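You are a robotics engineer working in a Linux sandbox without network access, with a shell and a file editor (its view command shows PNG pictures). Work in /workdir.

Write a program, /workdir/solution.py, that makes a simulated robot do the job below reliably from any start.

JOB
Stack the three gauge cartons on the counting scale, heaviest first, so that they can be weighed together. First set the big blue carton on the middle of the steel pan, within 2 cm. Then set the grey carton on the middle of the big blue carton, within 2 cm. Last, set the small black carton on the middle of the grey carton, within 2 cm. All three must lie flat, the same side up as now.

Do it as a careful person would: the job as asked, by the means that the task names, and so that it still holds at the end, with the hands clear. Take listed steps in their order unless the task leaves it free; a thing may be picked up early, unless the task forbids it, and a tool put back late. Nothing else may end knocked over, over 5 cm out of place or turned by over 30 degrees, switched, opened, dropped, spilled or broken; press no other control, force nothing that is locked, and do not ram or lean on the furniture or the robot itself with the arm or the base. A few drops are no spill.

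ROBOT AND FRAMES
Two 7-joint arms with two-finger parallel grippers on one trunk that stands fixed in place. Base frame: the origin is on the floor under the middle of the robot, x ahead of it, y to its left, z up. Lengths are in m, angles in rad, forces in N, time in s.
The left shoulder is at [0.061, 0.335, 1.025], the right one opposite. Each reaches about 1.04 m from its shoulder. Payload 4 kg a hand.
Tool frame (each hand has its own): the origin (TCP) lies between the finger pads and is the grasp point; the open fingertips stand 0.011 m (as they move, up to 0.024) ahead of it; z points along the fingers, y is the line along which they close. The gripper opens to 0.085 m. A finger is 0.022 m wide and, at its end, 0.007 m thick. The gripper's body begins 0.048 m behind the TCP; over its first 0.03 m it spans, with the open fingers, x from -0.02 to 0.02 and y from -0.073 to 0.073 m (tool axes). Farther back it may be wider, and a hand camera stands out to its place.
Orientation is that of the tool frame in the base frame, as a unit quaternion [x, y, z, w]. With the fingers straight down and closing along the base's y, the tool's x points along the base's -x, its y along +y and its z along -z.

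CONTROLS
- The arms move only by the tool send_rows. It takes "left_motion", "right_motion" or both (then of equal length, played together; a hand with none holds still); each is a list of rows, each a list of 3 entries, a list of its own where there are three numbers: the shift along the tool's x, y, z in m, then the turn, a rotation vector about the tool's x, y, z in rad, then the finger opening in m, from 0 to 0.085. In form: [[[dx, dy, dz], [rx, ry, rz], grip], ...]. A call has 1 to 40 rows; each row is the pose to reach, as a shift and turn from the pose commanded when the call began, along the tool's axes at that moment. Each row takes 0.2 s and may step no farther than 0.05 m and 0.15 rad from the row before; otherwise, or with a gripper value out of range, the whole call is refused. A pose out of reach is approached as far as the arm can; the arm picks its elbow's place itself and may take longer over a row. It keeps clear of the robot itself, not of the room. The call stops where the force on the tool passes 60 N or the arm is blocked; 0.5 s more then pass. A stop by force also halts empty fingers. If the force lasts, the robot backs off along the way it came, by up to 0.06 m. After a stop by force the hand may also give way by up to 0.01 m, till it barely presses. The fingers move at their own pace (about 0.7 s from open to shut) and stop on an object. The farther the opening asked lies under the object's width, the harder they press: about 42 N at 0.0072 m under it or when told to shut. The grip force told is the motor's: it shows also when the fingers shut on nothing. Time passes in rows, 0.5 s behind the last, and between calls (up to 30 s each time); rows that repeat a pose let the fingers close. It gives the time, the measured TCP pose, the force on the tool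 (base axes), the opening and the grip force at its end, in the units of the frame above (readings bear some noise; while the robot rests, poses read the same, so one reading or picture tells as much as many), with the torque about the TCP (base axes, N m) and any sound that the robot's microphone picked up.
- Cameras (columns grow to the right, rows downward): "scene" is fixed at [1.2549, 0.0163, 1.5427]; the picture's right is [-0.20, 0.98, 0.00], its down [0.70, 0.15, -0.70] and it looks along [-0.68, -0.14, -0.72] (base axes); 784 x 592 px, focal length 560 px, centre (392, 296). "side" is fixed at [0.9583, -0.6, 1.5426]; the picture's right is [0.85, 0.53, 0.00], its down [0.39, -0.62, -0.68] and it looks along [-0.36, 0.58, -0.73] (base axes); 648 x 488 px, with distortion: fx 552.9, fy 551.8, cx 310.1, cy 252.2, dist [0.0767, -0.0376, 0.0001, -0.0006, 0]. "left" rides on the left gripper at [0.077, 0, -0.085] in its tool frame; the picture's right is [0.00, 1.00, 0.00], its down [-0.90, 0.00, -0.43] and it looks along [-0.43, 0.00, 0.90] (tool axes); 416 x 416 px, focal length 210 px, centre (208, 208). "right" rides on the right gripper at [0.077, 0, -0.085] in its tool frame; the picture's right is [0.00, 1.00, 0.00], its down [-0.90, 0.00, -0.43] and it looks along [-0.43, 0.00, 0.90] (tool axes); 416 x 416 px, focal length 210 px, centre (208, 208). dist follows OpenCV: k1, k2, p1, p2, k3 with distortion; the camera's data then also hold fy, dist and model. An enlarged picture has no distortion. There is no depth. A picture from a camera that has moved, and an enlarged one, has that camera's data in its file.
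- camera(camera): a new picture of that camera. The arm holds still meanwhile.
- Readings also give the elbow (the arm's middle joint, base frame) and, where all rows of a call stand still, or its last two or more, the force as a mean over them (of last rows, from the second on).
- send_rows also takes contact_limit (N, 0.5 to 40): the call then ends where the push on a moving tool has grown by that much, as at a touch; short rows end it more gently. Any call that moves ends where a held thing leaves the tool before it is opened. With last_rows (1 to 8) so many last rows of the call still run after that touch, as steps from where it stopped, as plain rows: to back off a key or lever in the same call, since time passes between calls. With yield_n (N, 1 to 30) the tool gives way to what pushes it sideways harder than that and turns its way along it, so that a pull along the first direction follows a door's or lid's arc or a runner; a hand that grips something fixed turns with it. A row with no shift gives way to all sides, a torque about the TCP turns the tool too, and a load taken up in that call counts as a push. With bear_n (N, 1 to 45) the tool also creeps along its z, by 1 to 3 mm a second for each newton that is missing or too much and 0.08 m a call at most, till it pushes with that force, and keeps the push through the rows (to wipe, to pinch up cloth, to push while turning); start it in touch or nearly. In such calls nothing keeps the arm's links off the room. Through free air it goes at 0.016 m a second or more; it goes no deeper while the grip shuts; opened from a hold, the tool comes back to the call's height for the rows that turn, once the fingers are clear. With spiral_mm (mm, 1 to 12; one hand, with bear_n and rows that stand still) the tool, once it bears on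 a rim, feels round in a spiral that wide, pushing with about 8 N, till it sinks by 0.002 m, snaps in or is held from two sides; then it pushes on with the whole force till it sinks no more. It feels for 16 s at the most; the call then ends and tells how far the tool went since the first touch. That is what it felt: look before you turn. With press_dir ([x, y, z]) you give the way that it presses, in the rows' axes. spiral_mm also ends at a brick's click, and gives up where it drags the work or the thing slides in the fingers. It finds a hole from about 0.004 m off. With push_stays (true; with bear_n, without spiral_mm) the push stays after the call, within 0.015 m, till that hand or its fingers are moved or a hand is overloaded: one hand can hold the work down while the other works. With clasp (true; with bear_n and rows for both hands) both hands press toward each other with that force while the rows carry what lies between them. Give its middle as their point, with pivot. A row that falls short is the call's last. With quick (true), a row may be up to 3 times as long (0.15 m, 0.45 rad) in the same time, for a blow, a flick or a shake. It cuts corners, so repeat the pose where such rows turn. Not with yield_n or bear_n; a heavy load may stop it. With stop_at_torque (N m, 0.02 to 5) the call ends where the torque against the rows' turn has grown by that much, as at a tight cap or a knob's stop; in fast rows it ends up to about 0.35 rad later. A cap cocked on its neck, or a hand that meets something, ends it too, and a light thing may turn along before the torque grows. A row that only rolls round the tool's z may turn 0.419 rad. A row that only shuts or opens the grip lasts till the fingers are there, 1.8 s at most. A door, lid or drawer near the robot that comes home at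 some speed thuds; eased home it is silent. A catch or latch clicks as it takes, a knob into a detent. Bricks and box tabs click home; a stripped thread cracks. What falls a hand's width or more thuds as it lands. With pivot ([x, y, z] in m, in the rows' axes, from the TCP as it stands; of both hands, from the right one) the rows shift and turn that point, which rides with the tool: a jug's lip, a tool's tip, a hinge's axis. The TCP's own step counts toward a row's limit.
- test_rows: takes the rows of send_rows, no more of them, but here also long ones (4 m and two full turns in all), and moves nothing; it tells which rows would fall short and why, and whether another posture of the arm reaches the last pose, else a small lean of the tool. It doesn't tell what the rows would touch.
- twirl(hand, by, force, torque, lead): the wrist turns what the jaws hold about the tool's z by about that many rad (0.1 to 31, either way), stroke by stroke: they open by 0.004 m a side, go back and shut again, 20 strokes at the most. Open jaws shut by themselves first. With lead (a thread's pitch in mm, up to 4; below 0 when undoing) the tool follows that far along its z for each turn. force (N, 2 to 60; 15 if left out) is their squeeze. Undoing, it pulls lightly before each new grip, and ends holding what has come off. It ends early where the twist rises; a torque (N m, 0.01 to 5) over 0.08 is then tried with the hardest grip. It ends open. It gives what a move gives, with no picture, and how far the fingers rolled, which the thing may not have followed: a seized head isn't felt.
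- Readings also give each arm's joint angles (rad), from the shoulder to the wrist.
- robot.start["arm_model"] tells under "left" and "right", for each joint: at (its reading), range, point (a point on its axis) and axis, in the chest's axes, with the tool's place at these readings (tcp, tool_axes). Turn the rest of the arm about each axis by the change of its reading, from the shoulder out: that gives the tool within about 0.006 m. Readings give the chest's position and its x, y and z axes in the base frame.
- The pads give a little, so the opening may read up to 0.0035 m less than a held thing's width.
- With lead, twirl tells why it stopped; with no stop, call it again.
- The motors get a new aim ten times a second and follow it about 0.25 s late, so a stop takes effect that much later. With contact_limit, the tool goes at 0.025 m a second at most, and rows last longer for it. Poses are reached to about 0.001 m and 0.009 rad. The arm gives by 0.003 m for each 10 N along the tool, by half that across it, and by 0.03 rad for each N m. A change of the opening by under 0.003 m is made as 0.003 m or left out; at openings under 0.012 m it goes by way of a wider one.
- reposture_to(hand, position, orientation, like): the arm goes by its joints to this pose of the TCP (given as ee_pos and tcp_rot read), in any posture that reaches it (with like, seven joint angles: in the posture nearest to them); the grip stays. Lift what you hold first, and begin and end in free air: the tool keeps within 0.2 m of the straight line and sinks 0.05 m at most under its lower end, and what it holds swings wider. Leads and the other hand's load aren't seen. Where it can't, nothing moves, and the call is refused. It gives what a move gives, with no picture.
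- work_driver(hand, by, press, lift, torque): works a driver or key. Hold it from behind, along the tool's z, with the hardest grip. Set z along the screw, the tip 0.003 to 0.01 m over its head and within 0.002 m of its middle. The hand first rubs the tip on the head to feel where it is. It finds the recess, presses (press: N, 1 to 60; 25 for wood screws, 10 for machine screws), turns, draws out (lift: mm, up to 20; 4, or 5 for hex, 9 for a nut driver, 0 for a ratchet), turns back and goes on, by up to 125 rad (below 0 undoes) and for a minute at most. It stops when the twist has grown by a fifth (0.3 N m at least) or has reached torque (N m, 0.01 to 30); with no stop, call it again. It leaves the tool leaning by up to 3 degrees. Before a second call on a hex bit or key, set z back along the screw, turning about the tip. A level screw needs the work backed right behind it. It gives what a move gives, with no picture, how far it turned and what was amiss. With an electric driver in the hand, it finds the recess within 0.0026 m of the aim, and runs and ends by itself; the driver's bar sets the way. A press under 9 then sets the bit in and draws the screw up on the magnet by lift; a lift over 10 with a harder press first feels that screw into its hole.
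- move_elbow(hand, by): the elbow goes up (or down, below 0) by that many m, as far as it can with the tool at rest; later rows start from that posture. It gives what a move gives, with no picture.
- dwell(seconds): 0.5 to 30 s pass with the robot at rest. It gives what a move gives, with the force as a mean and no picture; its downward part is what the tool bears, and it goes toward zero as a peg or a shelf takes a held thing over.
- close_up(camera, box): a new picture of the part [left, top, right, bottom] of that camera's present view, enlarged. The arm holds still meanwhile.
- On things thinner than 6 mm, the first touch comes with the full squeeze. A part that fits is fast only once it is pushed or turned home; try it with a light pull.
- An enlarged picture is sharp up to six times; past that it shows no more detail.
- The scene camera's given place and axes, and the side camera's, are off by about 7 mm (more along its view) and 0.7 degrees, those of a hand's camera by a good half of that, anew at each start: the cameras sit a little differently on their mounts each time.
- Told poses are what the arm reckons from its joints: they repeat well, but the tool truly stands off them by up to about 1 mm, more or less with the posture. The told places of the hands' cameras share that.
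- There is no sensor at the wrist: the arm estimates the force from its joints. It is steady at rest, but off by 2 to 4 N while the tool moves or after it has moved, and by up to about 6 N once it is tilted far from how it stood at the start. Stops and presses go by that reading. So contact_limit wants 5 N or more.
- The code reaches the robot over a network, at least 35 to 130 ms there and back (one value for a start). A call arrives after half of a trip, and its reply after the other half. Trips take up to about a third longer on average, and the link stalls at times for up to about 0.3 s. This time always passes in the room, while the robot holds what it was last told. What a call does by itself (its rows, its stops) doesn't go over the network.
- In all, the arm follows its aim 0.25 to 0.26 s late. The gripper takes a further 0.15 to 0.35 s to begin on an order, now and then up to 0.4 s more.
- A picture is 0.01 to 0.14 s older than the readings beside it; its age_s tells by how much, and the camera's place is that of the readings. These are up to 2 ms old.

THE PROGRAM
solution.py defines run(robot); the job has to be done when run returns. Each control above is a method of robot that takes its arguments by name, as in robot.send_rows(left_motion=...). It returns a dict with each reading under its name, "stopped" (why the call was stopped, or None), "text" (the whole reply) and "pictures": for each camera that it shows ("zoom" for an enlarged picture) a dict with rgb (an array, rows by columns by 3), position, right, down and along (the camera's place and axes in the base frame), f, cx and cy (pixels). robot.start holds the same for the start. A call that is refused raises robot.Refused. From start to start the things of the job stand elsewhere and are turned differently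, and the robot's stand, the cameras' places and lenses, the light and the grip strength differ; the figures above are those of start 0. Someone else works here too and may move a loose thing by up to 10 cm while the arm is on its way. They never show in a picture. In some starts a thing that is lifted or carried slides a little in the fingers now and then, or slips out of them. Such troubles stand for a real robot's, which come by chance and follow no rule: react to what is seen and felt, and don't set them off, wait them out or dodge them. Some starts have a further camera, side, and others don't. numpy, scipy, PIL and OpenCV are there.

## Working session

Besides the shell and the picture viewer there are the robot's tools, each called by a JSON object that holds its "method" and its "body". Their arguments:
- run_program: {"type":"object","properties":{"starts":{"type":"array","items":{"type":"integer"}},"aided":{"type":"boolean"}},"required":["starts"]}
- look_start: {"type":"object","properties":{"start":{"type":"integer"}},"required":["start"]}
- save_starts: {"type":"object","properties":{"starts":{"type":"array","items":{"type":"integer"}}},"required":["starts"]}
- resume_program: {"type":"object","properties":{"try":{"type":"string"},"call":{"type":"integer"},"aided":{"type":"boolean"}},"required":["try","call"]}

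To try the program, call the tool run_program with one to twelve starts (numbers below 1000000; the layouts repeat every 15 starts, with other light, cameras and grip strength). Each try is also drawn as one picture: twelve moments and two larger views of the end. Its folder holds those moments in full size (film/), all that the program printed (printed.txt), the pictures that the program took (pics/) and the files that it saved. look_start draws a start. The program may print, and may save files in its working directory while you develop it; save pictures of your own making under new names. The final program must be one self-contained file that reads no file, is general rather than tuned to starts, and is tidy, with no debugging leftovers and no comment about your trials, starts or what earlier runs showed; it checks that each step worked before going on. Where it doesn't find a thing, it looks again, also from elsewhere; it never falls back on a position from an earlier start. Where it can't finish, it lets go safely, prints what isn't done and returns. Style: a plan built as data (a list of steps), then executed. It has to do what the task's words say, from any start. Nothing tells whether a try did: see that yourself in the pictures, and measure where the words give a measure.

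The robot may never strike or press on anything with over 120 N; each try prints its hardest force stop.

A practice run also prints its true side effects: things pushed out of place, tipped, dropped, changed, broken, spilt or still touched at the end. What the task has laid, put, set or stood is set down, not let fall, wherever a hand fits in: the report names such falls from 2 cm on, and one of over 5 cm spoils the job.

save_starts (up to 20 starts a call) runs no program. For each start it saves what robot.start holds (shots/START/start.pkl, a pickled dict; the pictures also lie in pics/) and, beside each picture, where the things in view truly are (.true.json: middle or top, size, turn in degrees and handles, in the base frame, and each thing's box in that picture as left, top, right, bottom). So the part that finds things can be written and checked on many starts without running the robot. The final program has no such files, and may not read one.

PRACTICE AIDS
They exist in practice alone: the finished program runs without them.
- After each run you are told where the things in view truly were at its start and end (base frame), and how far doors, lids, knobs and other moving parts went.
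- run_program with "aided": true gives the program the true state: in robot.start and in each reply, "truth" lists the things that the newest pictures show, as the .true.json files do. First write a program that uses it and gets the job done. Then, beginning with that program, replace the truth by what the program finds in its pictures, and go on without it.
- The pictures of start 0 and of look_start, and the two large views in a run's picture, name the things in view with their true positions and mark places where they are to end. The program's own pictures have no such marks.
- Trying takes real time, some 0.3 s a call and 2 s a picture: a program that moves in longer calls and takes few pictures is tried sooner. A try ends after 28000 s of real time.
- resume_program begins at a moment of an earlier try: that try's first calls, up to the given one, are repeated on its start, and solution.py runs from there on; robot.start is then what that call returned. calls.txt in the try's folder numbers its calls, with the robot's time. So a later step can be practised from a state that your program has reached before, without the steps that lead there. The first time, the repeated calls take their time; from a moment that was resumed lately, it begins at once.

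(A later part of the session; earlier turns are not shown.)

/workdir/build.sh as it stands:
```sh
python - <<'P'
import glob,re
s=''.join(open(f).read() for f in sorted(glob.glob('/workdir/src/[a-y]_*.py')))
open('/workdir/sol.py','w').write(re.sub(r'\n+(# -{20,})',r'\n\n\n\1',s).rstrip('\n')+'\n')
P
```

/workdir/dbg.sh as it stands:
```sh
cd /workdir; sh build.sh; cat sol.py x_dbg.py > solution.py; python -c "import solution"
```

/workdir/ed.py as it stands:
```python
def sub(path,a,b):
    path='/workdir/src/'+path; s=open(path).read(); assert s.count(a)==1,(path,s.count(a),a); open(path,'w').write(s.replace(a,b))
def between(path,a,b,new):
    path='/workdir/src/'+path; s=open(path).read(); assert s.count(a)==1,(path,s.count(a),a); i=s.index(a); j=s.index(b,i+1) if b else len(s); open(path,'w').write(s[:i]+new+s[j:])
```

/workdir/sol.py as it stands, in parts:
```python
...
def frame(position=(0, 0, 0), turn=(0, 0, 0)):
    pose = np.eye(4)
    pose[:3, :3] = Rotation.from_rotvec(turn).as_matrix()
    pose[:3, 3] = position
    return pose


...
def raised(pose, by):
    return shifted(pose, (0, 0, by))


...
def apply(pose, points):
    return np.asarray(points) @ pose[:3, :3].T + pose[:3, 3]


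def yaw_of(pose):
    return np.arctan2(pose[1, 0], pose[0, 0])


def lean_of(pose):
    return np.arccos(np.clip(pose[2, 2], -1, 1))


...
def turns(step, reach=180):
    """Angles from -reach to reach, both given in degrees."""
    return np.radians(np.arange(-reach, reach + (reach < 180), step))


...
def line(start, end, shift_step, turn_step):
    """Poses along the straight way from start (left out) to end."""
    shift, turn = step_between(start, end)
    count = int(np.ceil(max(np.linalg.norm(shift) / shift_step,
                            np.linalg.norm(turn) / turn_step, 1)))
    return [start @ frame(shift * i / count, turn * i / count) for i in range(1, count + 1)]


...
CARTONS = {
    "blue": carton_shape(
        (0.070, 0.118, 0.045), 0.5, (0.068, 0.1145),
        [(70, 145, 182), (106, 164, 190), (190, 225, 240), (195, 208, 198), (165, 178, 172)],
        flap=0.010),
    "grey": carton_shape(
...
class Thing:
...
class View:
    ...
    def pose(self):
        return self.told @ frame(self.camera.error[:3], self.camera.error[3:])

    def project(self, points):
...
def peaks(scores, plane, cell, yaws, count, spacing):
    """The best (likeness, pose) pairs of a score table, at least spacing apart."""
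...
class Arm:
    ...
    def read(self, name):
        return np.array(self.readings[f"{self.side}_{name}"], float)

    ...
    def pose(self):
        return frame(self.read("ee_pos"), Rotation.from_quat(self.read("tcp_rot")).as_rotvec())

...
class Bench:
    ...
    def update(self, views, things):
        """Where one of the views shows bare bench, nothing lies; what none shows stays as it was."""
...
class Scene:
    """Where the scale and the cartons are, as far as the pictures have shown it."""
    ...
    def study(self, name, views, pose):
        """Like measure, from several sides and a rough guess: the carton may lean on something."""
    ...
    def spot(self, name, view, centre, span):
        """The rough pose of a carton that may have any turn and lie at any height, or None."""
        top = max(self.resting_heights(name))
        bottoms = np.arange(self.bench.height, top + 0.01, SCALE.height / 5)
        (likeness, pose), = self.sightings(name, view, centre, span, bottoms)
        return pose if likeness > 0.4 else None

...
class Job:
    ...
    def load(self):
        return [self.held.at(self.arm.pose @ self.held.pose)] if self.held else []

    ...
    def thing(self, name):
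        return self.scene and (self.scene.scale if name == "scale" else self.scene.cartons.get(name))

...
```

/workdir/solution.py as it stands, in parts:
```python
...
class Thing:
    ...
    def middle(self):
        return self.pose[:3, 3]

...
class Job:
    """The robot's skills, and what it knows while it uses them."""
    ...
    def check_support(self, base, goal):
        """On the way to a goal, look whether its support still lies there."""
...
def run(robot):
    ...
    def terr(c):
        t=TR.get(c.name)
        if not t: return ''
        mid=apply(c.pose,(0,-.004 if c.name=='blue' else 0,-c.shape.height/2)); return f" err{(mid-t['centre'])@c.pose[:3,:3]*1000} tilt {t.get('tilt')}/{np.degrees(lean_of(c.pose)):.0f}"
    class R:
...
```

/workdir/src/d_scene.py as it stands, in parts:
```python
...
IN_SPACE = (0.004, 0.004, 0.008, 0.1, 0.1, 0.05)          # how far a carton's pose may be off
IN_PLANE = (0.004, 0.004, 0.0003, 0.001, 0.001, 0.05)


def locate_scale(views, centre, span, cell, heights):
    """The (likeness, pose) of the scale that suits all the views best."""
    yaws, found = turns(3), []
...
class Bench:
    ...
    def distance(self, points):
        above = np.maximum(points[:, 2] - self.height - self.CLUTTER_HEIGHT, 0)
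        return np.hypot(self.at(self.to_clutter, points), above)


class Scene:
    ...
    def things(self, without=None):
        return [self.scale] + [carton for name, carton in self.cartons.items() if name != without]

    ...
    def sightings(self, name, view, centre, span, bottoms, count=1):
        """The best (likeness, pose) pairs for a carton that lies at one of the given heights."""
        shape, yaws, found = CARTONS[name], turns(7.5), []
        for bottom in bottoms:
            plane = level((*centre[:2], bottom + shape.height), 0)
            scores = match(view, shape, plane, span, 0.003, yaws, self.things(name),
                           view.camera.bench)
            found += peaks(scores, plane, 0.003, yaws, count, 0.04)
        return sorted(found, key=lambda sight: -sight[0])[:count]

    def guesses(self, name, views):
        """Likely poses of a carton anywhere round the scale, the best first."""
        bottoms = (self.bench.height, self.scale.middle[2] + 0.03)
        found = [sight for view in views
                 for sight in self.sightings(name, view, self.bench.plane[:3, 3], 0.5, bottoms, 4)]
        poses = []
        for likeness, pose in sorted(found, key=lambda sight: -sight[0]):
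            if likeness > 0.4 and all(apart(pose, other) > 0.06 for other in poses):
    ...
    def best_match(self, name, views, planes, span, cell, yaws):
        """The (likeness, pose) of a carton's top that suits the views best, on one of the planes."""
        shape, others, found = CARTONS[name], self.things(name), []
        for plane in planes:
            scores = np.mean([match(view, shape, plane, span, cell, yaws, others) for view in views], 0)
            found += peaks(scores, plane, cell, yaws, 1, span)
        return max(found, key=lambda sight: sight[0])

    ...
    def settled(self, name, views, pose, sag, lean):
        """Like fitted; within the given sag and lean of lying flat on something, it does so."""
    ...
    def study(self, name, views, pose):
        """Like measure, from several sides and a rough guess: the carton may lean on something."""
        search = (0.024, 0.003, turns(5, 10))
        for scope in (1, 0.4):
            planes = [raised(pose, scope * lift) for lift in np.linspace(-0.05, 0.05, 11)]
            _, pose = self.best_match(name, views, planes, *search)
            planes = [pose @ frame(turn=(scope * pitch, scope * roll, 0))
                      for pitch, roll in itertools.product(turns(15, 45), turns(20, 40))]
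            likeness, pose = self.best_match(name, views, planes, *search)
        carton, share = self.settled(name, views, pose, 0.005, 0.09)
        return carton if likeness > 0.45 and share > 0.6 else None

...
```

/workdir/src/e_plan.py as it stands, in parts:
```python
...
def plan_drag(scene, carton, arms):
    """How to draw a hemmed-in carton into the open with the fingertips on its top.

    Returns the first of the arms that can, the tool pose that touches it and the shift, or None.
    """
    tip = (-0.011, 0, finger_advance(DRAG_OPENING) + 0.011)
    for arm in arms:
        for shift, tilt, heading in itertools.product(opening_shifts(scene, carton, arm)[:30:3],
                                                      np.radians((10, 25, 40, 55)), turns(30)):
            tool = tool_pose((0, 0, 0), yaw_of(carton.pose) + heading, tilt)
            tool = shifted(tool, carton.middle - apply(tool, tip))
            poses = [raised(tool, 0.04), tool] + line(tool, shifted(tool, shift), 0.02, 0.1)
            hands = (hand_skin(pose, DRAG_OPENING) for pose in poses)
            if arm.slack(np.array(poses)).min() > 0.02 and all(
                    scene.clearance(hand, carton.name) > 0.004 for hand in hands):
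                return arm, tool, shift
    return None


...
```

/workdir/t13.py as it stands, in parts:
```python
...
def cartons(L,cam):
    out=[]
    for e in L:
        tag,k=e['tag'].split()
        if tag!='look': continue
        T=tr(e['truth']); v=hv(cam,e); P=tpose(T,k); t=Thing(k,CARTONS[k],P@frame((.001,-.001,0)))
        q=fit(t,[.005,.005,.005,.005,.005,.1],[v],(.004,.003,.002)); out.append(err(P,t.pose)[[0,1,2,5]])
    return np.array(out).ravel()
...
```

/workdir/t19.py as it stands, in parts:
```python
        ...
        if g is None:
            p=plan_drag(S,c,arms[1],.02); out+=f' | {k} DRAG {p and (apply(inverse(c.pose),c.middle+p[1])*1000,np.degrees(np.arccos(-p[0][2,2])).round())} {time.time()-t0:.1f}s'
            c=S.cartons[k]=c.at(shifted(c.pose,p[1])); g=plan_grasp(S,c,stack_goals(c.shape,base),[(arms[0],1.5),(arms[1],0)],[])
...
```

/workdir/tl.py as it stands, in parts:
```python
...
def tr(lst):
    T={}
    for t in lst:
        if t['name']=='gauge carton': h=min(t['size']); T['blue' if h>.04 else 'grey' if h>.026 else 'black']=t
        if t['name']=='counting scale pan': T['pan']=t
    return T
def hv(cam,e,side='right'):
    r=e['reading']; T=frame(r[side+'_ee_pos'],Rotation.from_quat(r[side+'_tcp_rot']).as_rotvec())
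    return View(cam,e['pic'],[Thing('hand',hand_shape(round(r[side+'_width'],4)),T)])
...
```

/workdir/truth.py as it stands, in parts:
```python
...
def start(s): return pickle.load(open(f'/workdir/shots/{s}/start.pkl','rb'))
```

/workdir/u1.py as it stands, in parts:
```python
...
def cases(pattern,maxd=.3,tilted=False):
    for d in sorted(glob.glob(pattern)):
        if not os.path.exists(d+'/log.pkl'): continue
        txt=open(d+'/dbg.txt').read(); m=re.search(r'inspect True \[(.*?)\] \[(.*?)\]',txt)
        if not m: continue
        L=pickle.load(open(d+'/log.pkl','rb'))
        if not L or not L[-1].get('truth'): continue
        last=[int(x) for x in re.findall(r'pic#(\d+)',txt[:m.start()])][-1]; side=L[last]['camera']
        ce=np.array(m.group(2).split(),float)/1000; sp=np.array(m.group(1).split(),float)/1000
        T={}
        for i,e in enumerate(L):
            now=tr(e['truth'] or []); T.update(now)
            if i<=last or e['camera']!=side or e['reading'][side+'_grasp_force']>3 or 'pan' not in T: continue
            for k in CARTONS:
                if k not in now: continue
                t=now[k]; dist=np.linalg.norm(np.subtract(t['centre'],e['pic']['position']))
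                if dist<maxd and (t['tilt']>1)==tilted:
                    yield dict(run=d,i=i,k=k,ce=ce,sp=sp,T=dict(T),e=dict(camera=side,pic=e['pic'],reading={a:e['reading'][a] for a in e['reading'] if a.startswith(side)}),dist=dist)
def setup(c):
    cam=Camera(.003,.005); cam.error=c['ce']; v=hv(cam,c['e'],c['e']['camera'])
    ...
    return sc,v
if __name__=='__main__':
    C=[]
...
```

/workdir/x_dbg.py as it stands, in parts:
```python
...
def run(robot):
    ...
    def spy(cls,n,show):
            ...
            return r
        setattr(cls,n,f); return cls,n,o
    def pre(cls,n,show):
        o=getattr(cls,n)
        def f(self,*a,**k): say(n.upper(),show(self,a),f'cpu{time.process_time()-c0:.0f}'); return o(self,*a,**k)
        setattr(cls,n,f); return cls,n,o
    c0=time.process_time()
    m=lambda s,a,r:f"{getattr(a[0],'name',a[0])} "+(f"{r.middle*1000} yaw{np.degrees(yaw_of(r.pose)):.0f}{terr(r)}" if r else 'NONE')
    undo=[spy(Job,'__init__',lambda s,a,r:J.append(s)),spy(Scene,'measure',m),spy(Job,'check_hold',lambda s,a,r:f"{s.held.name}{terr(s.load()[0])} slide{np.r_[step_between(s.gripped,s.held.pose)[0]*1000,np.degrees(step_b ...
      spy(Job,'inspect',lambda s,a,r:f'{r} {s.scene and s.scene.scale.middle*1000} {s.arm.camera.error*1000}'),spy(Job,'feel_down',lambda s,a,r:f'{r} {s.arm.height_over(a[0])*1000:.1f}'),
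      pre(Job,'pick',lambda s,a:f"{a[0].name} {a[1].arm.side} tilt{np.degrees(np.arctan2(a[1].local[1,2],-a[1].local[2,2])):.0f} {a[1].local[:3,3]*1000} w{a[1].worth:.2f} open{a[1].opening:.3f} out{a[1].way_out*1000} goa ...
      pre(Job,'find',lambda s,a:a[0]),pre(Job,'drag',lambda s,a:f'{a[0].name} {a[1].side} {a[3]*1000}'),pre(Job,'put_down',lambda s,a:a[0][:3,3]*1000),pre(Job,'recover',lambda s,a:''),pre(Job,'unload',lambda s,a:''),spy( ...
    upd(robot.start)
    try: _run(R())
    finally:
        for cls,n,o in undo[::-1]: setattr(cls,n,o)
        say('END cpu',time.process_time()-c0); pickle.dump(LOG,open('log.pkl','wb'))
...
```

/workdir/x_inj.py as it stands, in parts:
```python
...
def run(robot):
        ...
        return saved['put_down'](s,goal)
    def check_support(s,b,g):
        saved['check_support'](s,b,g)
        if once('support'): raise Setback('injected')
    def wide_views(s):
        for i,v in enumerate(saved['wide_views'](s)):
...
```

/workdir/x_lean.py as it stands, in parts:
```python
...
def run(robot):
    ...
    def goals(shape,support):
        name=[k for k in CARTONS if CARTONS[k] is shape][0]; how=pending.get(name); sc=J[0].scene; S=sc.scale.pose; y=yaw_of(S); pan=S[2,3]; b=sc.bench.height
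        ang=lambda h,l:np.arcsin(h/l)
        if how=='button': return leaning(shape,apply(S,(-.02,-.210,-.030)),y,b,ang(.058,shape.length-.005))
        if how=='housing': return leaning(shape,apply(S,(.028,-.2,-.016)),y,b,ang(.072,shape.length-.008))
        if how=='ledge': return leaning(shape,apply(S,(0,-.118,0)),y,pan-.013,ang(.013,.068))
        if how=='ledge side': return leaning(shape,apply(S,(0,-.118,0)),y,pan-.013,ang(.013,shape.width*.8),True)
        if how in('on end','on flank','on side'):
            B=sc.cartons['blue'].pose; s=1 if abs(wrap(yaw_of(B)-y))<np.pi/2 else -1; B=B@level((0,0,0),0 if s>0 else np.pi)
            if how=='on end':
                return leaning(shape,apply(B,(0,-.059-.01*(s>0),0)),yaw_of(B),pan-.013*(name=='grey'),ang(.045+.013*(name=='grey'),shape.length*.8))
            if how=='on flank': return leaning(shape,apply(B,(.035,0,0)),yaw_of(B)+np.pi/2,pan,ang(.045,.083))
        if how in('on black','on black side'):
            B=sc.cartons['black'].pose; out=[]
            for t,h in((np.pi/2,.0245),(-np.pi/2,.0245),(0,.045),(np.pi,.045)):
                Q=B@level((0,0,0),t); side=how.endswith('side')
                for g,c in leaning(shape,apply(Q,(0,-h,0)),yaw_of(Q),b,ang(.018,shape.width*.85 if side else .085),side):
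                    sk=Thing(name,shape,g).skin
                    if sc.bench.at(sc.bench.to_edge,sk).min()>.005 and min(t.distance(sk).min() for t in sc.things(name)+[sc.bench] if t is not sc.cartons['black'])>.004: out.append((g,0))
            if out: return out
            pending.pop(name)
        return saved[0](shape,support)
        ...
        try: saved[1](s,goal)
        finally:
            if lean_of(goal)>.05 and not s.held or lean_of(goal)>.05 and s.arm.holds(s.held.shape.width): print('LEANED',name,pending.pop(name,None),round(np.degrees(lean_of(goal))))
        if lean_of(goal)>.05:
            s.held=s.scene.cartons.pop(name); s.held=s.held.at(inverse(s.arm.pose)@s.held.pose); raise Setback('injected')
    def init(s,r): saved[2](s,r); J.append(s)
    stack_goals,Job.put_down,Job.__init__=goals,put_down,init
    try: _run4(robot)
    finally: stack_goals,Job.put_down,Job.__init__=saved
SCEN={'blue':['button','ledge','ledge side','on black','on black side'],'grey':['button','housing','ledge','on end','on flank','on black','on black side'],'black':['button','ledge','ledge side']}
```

```bash
cd /workdir && cp good_v3.py solution.py && cat > u4.py <<'P'
from u1 import *
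import sol
def studies(pattern):
    for d in sorted(glob.glob(pattern)):
        txt=open(d+'/dbg.txt').read(); m=re.search(r'inspect True \[(.*?)\] \[(.*?)\]',txt); L=pickle.load(open(d+'/log.pkl','rb'))
        last=[int(x) for x in re.findall(r'pic#(\d+)',txt[:m.start()])][-1]; side=L[last]['camera']
        ce=np.array(m.group(2).split(),float)/1000; sp=np.array(m.group(1).split(),float)/1000
        for seg in re.split(r'\n(?=FIND|PICK|DRAG|PARK|RECOVER)',txt):
            if not seg.startswith('FIND'): continue
            k=seg.split()[1]; ids=[int(x) for x in re.findall(r'pic#(\d+)',seg)][-3:]
            if len(ids)<3 or any(L[i]['camera']!=side for i in ids): continue
            T={}
            for e in L[:ids[-1]+1]: T.update(tr(e['truth'] or []))
            c=dict(run=d,k=k,ce=ce,sp=sp,T=T,e=L[ids[0]],ids=ids); sc,v=setup(c)
            if k=='blue' or k=='grey':
                for o in list(sc.cartons):
                    if T[o]['centre'][2]>T[k]['centre'][2]+.02 and np.linalg.norm(np.subtract(T[o]['centre'],T[k]['centre'])[:2])<.02: del sc.cartons[o]
            c['views']=[hv(v.camera,L[i],side) for i in ids]; yield c,sc
def terr(c,t):
    mid=apply(c.pose,(0,-.004 if c.name=='blue' else 0,-c.shape.height/2)); return f"err{(mid-t['centre'])@c.pose[:3,:3]*1000} tilt {t.get('tilt')}/{np.degrees(lean_of(c.pose)):.0f}"
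if __name__=='__main__':
  ob,os_=Scene.best_match,Scene.settled; last={}
  def bm(s,*a): r=ob(s,*a); last['l']=r[0]; return r
  def st(s,*a): r=os_(s,*a); last['s']=r; return r
  Scene.best_match,Scene.settled=bm,st
  for c,sc in studies(sys.argv[1]):
    k=c['k']; t=c['T'][k]; t0=time.time()
    g=sc.spot(k,c['views'][0],np.array(t['centre']),.14)
    if g is None: print(c['run'],c['ids'],k,'no spot',t['tilt']); continue
    r=sc.study(k,c['views'],g)
    print(c['run'][5:],c['ids'][0],k,'spot',(g[:3,3]-t['centre'])*1000,'OK ' if r else 'NONE',f"l{last['l']:.2f} s{last['s'][1]:.2f}",terr(last['s'][0],t),f'{time.time()-t0:.1f}s')
P
python u4.py 'runs/030_*'
```

```text
030_start0 14 blue spot [ 3.   3.  22.2] OK  l0.85 s0.96 err[ 1.6  0.7 -0.3] tilt 0/0 5.6s
030_start0 19 blue spot [ 6.   3.  22.2] OK  l0.84 s0.97 err[ 1.1  1.1 -0.3] tilt 0/0 5.4s
030_start0 32 grey spot [ 0.  -3.  19.2] OK  l0.82 s0.96 err[ 0.7 -0.3 -0.3] tilt 15/16 5.2s
030_start0 49 black spot [ 0.  -3.  -1.4] OK  l0.80 s0.97 err[ 0.1 -0.4 -0.5] tilt 26/24 4.1s
030_start0 53 black spot [-3.  -3.  -1.4] OK  l0.84 s0.96 err[ 0.4 -0.5 -0.5] tilt 26/23 4.2s
030_start0 57 black spot [ 0.  -3.   0.6] OK  l0.85 s0.99 err[ 0.1  0.1 -1. ] tilt 20/19 4.5s
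030_start0 62 black spot [ 0.  -6.  -0.4] OK  l0.84 s0.98 err[ 1.3  0.7 -1.8] tilt 22/18 4.3s
030_start10 54 black spot [-3.  -6.  16.1] OK  l0.87 s1.00 err[ 0.9 -0.4  0.8] tilt 15/15 4.5s
030_start2 15 blue spot [ 0.   9.  12.5] OK  l0.85 s0.93 err[-2.2  0.7 -2.7] tilt 17/12 5.8s
030_start2 29 grey spot [ 0.   0.  16.5] OK  l0.83 s1.00 err[-0.3 -0.1 -0.6] tilt 0/0 6.5s
030_start2 44 grey spot [3.  3.  7.7] OK  l0.84 s0.94 err[-1.1 -1.  -0.2] tilt 0/0 6.4s
030_start2 54 black spot [ 51.  -63.  121.3] NONE l0.61 s0.06 err[-11.   22.9 128.8] tilt 42/66 4.2s
030_start6 15 blue spot [ 9.  -9.   7.7] NONE l0.64 s0.57 err[ 0.5  1.1 -9.5] tilt 12/34 5.9s
030_start6 29 grey spot [6.  0.  6.7] OK  l0.82 s0.90 err[-1.6  0.9 -1.1] tilt 26/27 6.0s
030_start6 44 black spot [-3.  -3.  14.7] OK  l0.89 s0.99 err[-1.   0.7 -1.9] tilt 14/11 4.4s
030_start8 13 blue spot [ 3.   3.  24.8] OK  l0.78 s0.90 err[1.6 0.1 2.2] tilt 0/0 6.2s
030_start8 17 blue spot [ 3.   0.  24.8] OK  l0.79 s0.86 err[ 1.9 -0.5  2.2] tilt 0/0 6.5s
030_start8 23 blue spot [ 0.  -3.  28.8] OK  l0.81 s0.90 err[-1.5 -0.6  1.6] tilt 15/15 6.2s
030_start8 35 grey spot [  3.    0.  -12.8] OK  l0.80 s0.89 err[0.3 0.1 0.4] tilt 36/37 5.9s
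030_start8 53 grey spot [ 3.  0. 10.] OK  l0.83 s0.90 err[ 0.3  0.4 -0.1] tilt 0/0 6.7s
030_start8 63 black spot [-3.   0.   0.4] OK  l0.81 s0.86 err[-0.9  0.4  0.6] tilt 42/40 5.0s
030_start8 68 black spot [  3.    3.  -17.2] OK  l0.79 s0.73 err[-0.7 -2.3 -7.9] tilt 42/35 4.8s
```

```bash
cd /workdir && python - <<'P'
from ed import *
sub('d_scene.py','''            found += peaks(scores, plane, 0.003, yaws, count, 0.04)
        return sorted(found, key=lambda sight: -sight[0])[:count]
''','''            found += peaks(scores, plane, 0.003, yaws, count, 0.04)
        found = [sight for sight in found if not self.floats(Thing(name, shape, sight[1]))]
        return sorted(found, key=lambda sight: -sight[0])[:count]

    def floats(self, carton):
        """Whether a carton is too far from the bench and all known things to rest on them."""
        skin = carton.skin
        gaps = [thing.distance(skin).min() for thing in self.things(carton.name)]
        return min(gaps + [skin[:, 2].min() - self.bench.height]) > 0.04
''')
between('d_scene.py','        search = (0.024','        carton, share = self.settled(name, views, pose, 0.005','''        for lifts, pitches, rolls in LEAN_SEARCH:
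            planes = [raised(pose, lift) @ frame(turn=np.radians((pitch, roll, 0)))
                      for lift, pitch, roll in itertools.product(lifts, pitches, rolls)]
            likeness, pose = self.best_match(name, views, planes, 0.024, 0.003, turns(7.5, 7.5))
''')
sub('d_scene.py','''IN_PLANE = (0.004, 0.004, 0.0003, 0.001, 0.001, 0.05)
''','''IN_PLANE = (0.004, 0.004, 0.0003, 0.001, 0.001, 0.05)
LEAN_SEARCH = ((np.linspace(-0.04, 0.04, 7), range(-45, 46, 15), [0]),   # lifts, pitches, rolls
               ((-0.007, 0, 0.007), (-10, 0, 10), range(-36, 37, 18)),
               ((-0.004, 0, 0.004), (-6, 0, 6), (-9, 0, 9)))
''')
P
sh build.sh; python u4.py 'runs/030_*'
```

```text
030_start0 14 blue spot [ 3.   3.  22.2] OK  l0.84 s0.96 err[ 1.6  0.7 -0.3] tilt 0/0 7.5s
030_start0 19 blue spot [ 6.   3.  22.2] OK  l0.84 s0.97 err[ 1.1  1.1 -0.3] tilt 0/0 7.4s
030_start0 32 grey spot [ 0.  -3.  19.2] OK  l0.83 s0.96 err[ 0.7 -0.3 -0.3] tilt 15/16 7.1s
030_start0 49 black spot [ 0.  -3.  -1.4] OK  l0.81 s0.97 err[-0.2 -0.6 -0.1] tilt 26/24 5.1s
030_start0 53 black spot [-3.  -3.  -1.4] OK  l0.83 s0.96 err[ 0.4 -0.4 -0.5] tilt 26/23 5.2s
030_start0 57 black spot [ 0.  -3.   0.6] OK  l0.86 s0.99 err[ 0.1  0.  -0.9] tilt 20/18 5.4s
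030_start0 62 black spot [ 0.  -6.  -0.4] OK  l0.81 s0.97 err[ 1.5  0.8 -2.2] tilt 22/17 5.2s
030_start10 54 black spot [-3.  -6.  16.1] OK  l0.86 s1.00 err[ 0.9 -0.4  0.8] tilt 15/15 5.1s
030_start2 15 blue spot [ 0.   9.  12.5] OK  l0.86 s0.91 err[-1.5  1.4 -1.9] tilt 17/14 6.9s
030_start2 29 grey spot [ 0.   0.  16.5] OK  l0.82 s0.97 err[-0.3 -0.1 -0.6] tilt 0/0 6.1s
030_start2 44 grey spot [3.  3.  7.7] OK  l0.83 s0.94 err[-1.1 -1.  -0.2] tilt 0/0 6.4s
030_start2 54 black spot [-3.   0.  -1.9] OK  l0.81 s0.93 err[-1.4 -1.3 -2.3] tilt 42/43 5.1s
030_start6 15 blue spot [ 9.  -9.   7.7] NONE l0.64 s0.57 err[ 0.5  1.1 -9.5] tilt 12/34 7.3s
030_start6 29 grey spot [6.  0.  6.7] OK  l0.82 s0.90 err[-1.6  0.9 -1.1] tilt 26/27 7.0s
030_start6 44 black spot [-3.  -3.  14.7] OK  l0.88 s0.99 err[-1.1  0.8 -1.5] tilt 14/13 5.3s
030_start8 13 blue spot [ 3.   3.  24.8] OK  l0.78 s0.90 err[1.6 0.1 2.2] tilt 0/0 7.5s
030_start8 17 blue spot [ 3.   0.  24.8] OK  l0.79 s0.86 err[ 1.9 -0.5  2.2] tilt 0/0 7.7s
030_start8 23 blue spot [ 0.  -3.  28.8] NONE l0.79 s0.46 err[  2.    0.6 -21.1] tilt 15/39 6.6s
030_start8 35 grey spot [  3.    0.  -12.8] OK  l0.81 s0.89 err[0.3 0.1 0.4] tilt 36/37 6.8s
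030_start8 53 grey spot [ 3.  0. 10.] OK  l0.83 s0.89 err[ 0.3  0.3 -0.1] tilt 0/0 7.2s
030_start8 63 black spot [-3.   0.   0.4] OK  l0.82 s0.89 err[-0.9  0.4  0.5] tilt 42/40 5.4s
030_start8 68 black spot [  3.    3.  -17.2] OK  l0.82 s0.79 err[-0.7 -0.8 -0.6] tilt 42/44 5.4s
```

```bash
cd /workdir && cat > u5.py <<'P'
from u4 import *
from PIL import Image
rows=[]; ob=Scene.best_match; H=[]
def bm(s,*a): r=ob(s,*a); H.append(r); return r
Scene.best_match=bm
for c,sc in studies('runs/030_start[68]'):
    if (c['run'][-1],c['ids'][0]) not in(('6',15),('8',23)): continue
    k=c['k']; t=c['T'][k]; H.clear()
    g=sc.spot(k,c['views'][0],np.array(t['centre']),.14); r=sc.study(k,c['views'],g); print(t,np.degrees(yaw_of(g)))
    for l,p in H: print(round(l,2),terr(Thing(k,CARTONS[k],p),t),err(g,p))
    row=[]
    for v in c['views']:
        im=cv2.resize(np.ascontiguousarray(v.picture['rgb']),(624,624),interpolation=cv2.INTER_CUBIC)
        for (l,p),col in zip(H,((255,0,0),(255,255,0),(0,255,0))):
            for a,b,_ in CARTONS[k].edges[:4]: q=(v.project(apply(p,np.array([a,b])))*1.5).astype(int); cv2.line(im,tuple(q[0]),tuple(q[1]),col,1)
        row.append(im)
    rows.append(np.hstack(row))
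Image.fromarray(np.vstack(rows)).save('/tmp/u5.png')
P
python u5.py
```

```text
{'name': 'gauge carton', 'centre': [0.712, -0.229, 0.836], 'size': [0.07, 0.13, 0.045], 'yaw': -135.0, 'tilt': 12, 'foot_top_z': [0.8, 0.872]} -135.0
0.64 err[-0.   0.2 -9.5] tilt 12/30 [ -0.   -2.6   1.5 -30.    0.   -0. ]
0.64 err[-0.   0.2 -9.5] tilt 12/30 [ -0.   -2.6   1.5 -30.    0.   -0. ]
0.64 err[-0.  -1.2 -9.1] tilt 12/36 [ -0.   -2.6   1.5 -36.    0.   -0. ]
{'name': 'gauge carton', 'centre': [0.751, -0.069, 0.906], 'size': [0.07, 0.13, 0.045], 'yaw': -44.0, 'tilt': 15, 'foot_top_z': [0.867, 0.944]} -45.00000000000001
0.79 err[  2.1   2.1 -21.7] tilt 15/30 [  0.    7.8 -31.2 -30.   -0.    0. ]
0.79 err[  2.1   2.1 -21.7] tilt 15/30 [  0.    7.8 -31.2 -30.   -0.    0. ]
0.79 err[  2.1   2.  -21.1] tilt 15/36 [  0.    7.8 -31.2 -36.    0.    0. ]
```

View /tmp/u5.png

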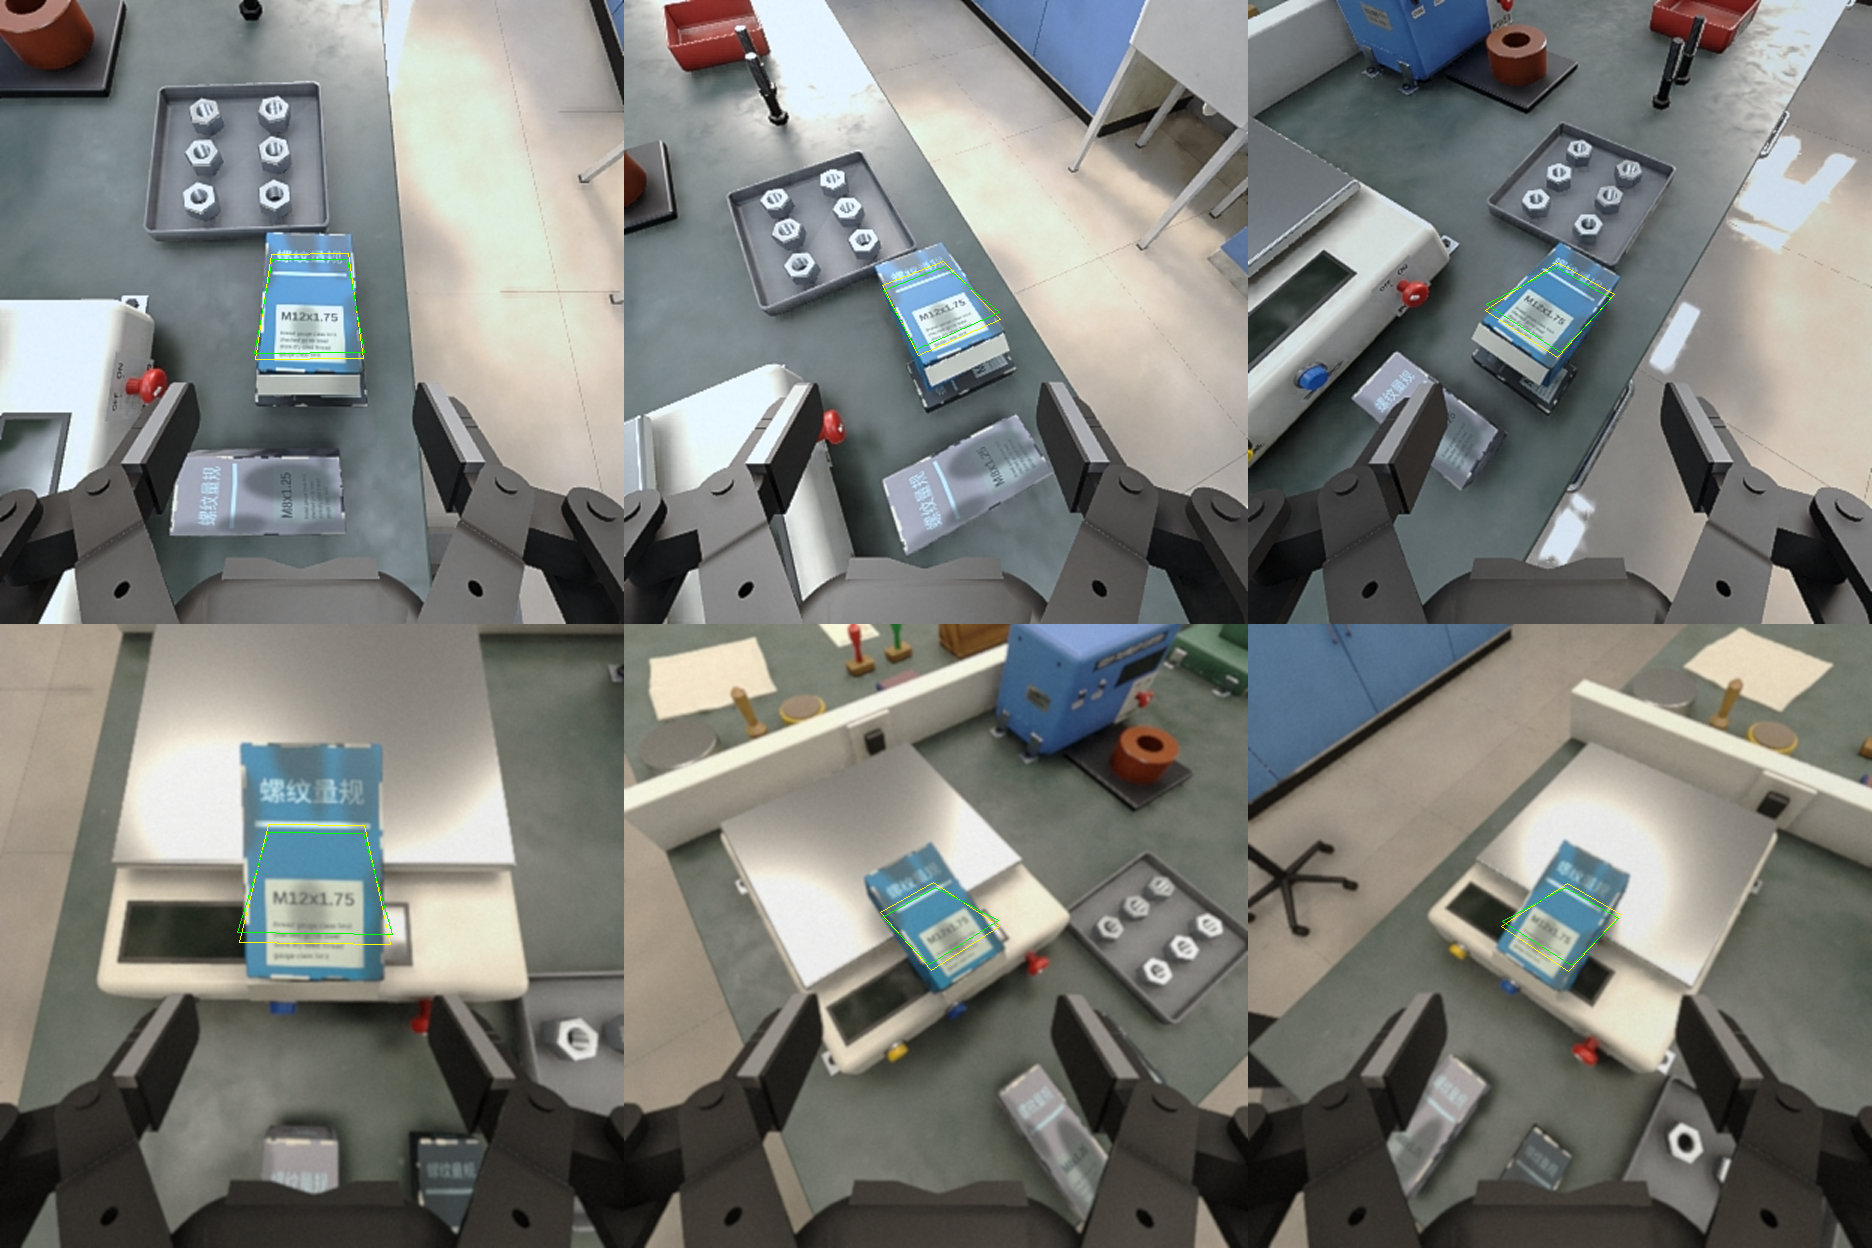

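```bash
cd /workdir && python - <<'P'
from ed import *
between('d_scene.py','    def study(self','    def spot(self','''    def study(self, name, views, guess):
        """Like measure, from several sides and a rough guess: the carton may lean on something."""
        def best(pose, lifts, pitches, rolls):
            planes = [raised(pose, lift) @ frame(turn=(pitch, roll, 0))
                      for lift, pitch, roll in itertools.product(lifts, pitches, rolls)]
            return self.best_match(name, views, planes, 0.024, 0.003, turns(7.5, 7.5))

        found = []
        pitched = [best(guess, np.linspace(-0.04, 0.04, 7), [pitch], [0]) for pitch in turns(15, 45)]
        for _, pose in sorted(pitched, key=lambda sight: -sight[0])[:4]:
            likeness, pose = best(pose, (-0.006, 0, 0.006), [0], turns(18, 36))
            carton, share = self.settled(name, views, pose, 0.005, 0.09)
            if likeness > 0.45 and share > 0.6:
                found.append((likeness + share, carton))
        return max(found, key=lambda sight: sight[0])[1] if found else None

''')
between('d_scene.py','LEAN_SEARCH = (','\n\ndef locate_scale','')
P
sed -n 1,12p src/d_scene.py; sh build.sh; python - <<'P'
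s=open('/workdir/u4.py').read()
i=s.index("    print(c['run'][5:],c['ids'][0]")
s=s[:i]+"    print(c['run'][5:],c['ids'][0],k,terr(r,t) if r else 'NONE',f'{time.time()-t0:.1f}s')\n"
open('/workdir/u4.py','w').write(s)
P
python u4.py 'runs/030_*'
```

```text
# --------------------------------------------------------------------------------- scene

IN_SPACE = (0.004, 0.004, 0.008, 0.1, 0.1, 0.05)          # how far a carton's pose may be off
IN_PLANE = (0.004, 0.004, 0.0003, 0.001, 0.001, 0.05)


def locate_scale(views, centre, span, cell, heights):
    """The (likeness, pose) of the scale that suits all the views best."""
    yaws, found = turns(3), []
    for z in heights:
        plane = level((*centre[:2], z), 0)
030_start0 14 blue err[ 1.6  0.7 -0.3] tilt 0/0 5.9s
030_start0 19 blue err[ 1.1  1.1 -0.3] tilt 0/0 5.6s
030_start0 32 grey err[ 0.5 -0.3 -0.3] tilt 15/16 5.5s
030_start0 49 black err[ 0.4 -0.3 -0.9] tilt 26/23 3.7s
030_start0 53 black err[ 0.6 -0.4 -0.9] tilt 26/22 4.4s
030_start0 57 black err[ 0.1 -0.  -0.9] tilt 20/18 4.5s
030_start0 62 black err[ 1.4  0.9 -2.1] tilt 22/18 4.2s
030_start10 54 black err[ 1.2 -0.6  1.4] tilt 15/15 4.3s
030_start2 15 blue err[-2.2  1.1 -2.6] tilt 17/12 6.4s
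030_start2 29 grey err[-0.3 -0.1 -0.6] tilt 0/0 6.8s
030_start2 44 grey err[-1.1 -1.  -0.2] tilt 0/0 5.9s
030_start2 54 black err[-1.3 -1.  -1.7] tilt 42/42 4.4s
030_start6 15 blue err[-0.6  0.8 -0.9] tilt 12/12 5.9s
030_start6 29 grey err[-1.6  0.9 -1. ] tilt 26/27 5.9s
030_start6 44 black err[-0.9  0.7 -1.8] tilt 14/11 4.3s
030_start8 13 blue err[1.6 0.1 2.2] tilt 0/0 6.7s
030_start8 17 blue err[ 1.9 -0.5  2.2] tilt 0/0 7.2s
030_start8 23 blue err[-1.3 -0.5  1.6] tilt 15/15 6.5s
030_start8 35 grey err[0.2 0.2 0.6] tilt 36/37 5.8s
030_start8 53 grey err[ 0.3  0.3 -0.1] tilt 0/0 6.7s
030_start8 63 black err[-0.8  0.2  0.2] tilt 42/40 5.0s
030_start8 68 black err[-0.7  0.1 -0.4] tilt 42/39 4.9s
```

```bash
cd /workdir && python - <<'P'
from ed import *
sub('e_plan.py','''    """How to draw a hemmed-in carton into the open with the fingertips on its top.

    Returns the first of the arms that can, the tool pose that touches it and the shift, or None.
    """
''','''    """How to draw a hemmed-in carton over the bench into the open, with the fingertips on its top.

    Returns the first of the arms that can, the tool pose that touches it and the shift, or None.
    """
    if carton.middle[2] - carton.shape.height > scene.bench.height + 0.004:
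        return None
''')
s=open('x_lean.py').read()
s=s.replace("        ang=lambda h,l","        asked[name]=asked.get(name,0)+1\n        if asked[name]>2: how=None\n        ang=lambda h,l").replace("J=[]\n","J=[]; asked={}\n",1)
s=s.replace("    def init(s,r)","    def check_support(s,b,g):\n        if lean_of(g)<.05: cs(s,b,g)\n    cs=Job.check_support; Job.check_support=check_support\n    def init(s,r)").replace("finally: stack_goals,Job.put_down,Job.__init__=saved","finally: stack_goals,Job.put_down,Job.__init__=saved; Job.check_support=cs")
open('x_lean.py','w').write(s)
s=open('x_dbg.py').read()
s=s.replace("spy(Scene,'measure',m),","spy(Scene,'measure',m),spy(Scene,'study',m),")
open('x_dbg.py','w').write(s)
P
sh dbg.sh && cat x_lean.py >> solution.py && python -c "import solution"
```

```text
(no output)
```

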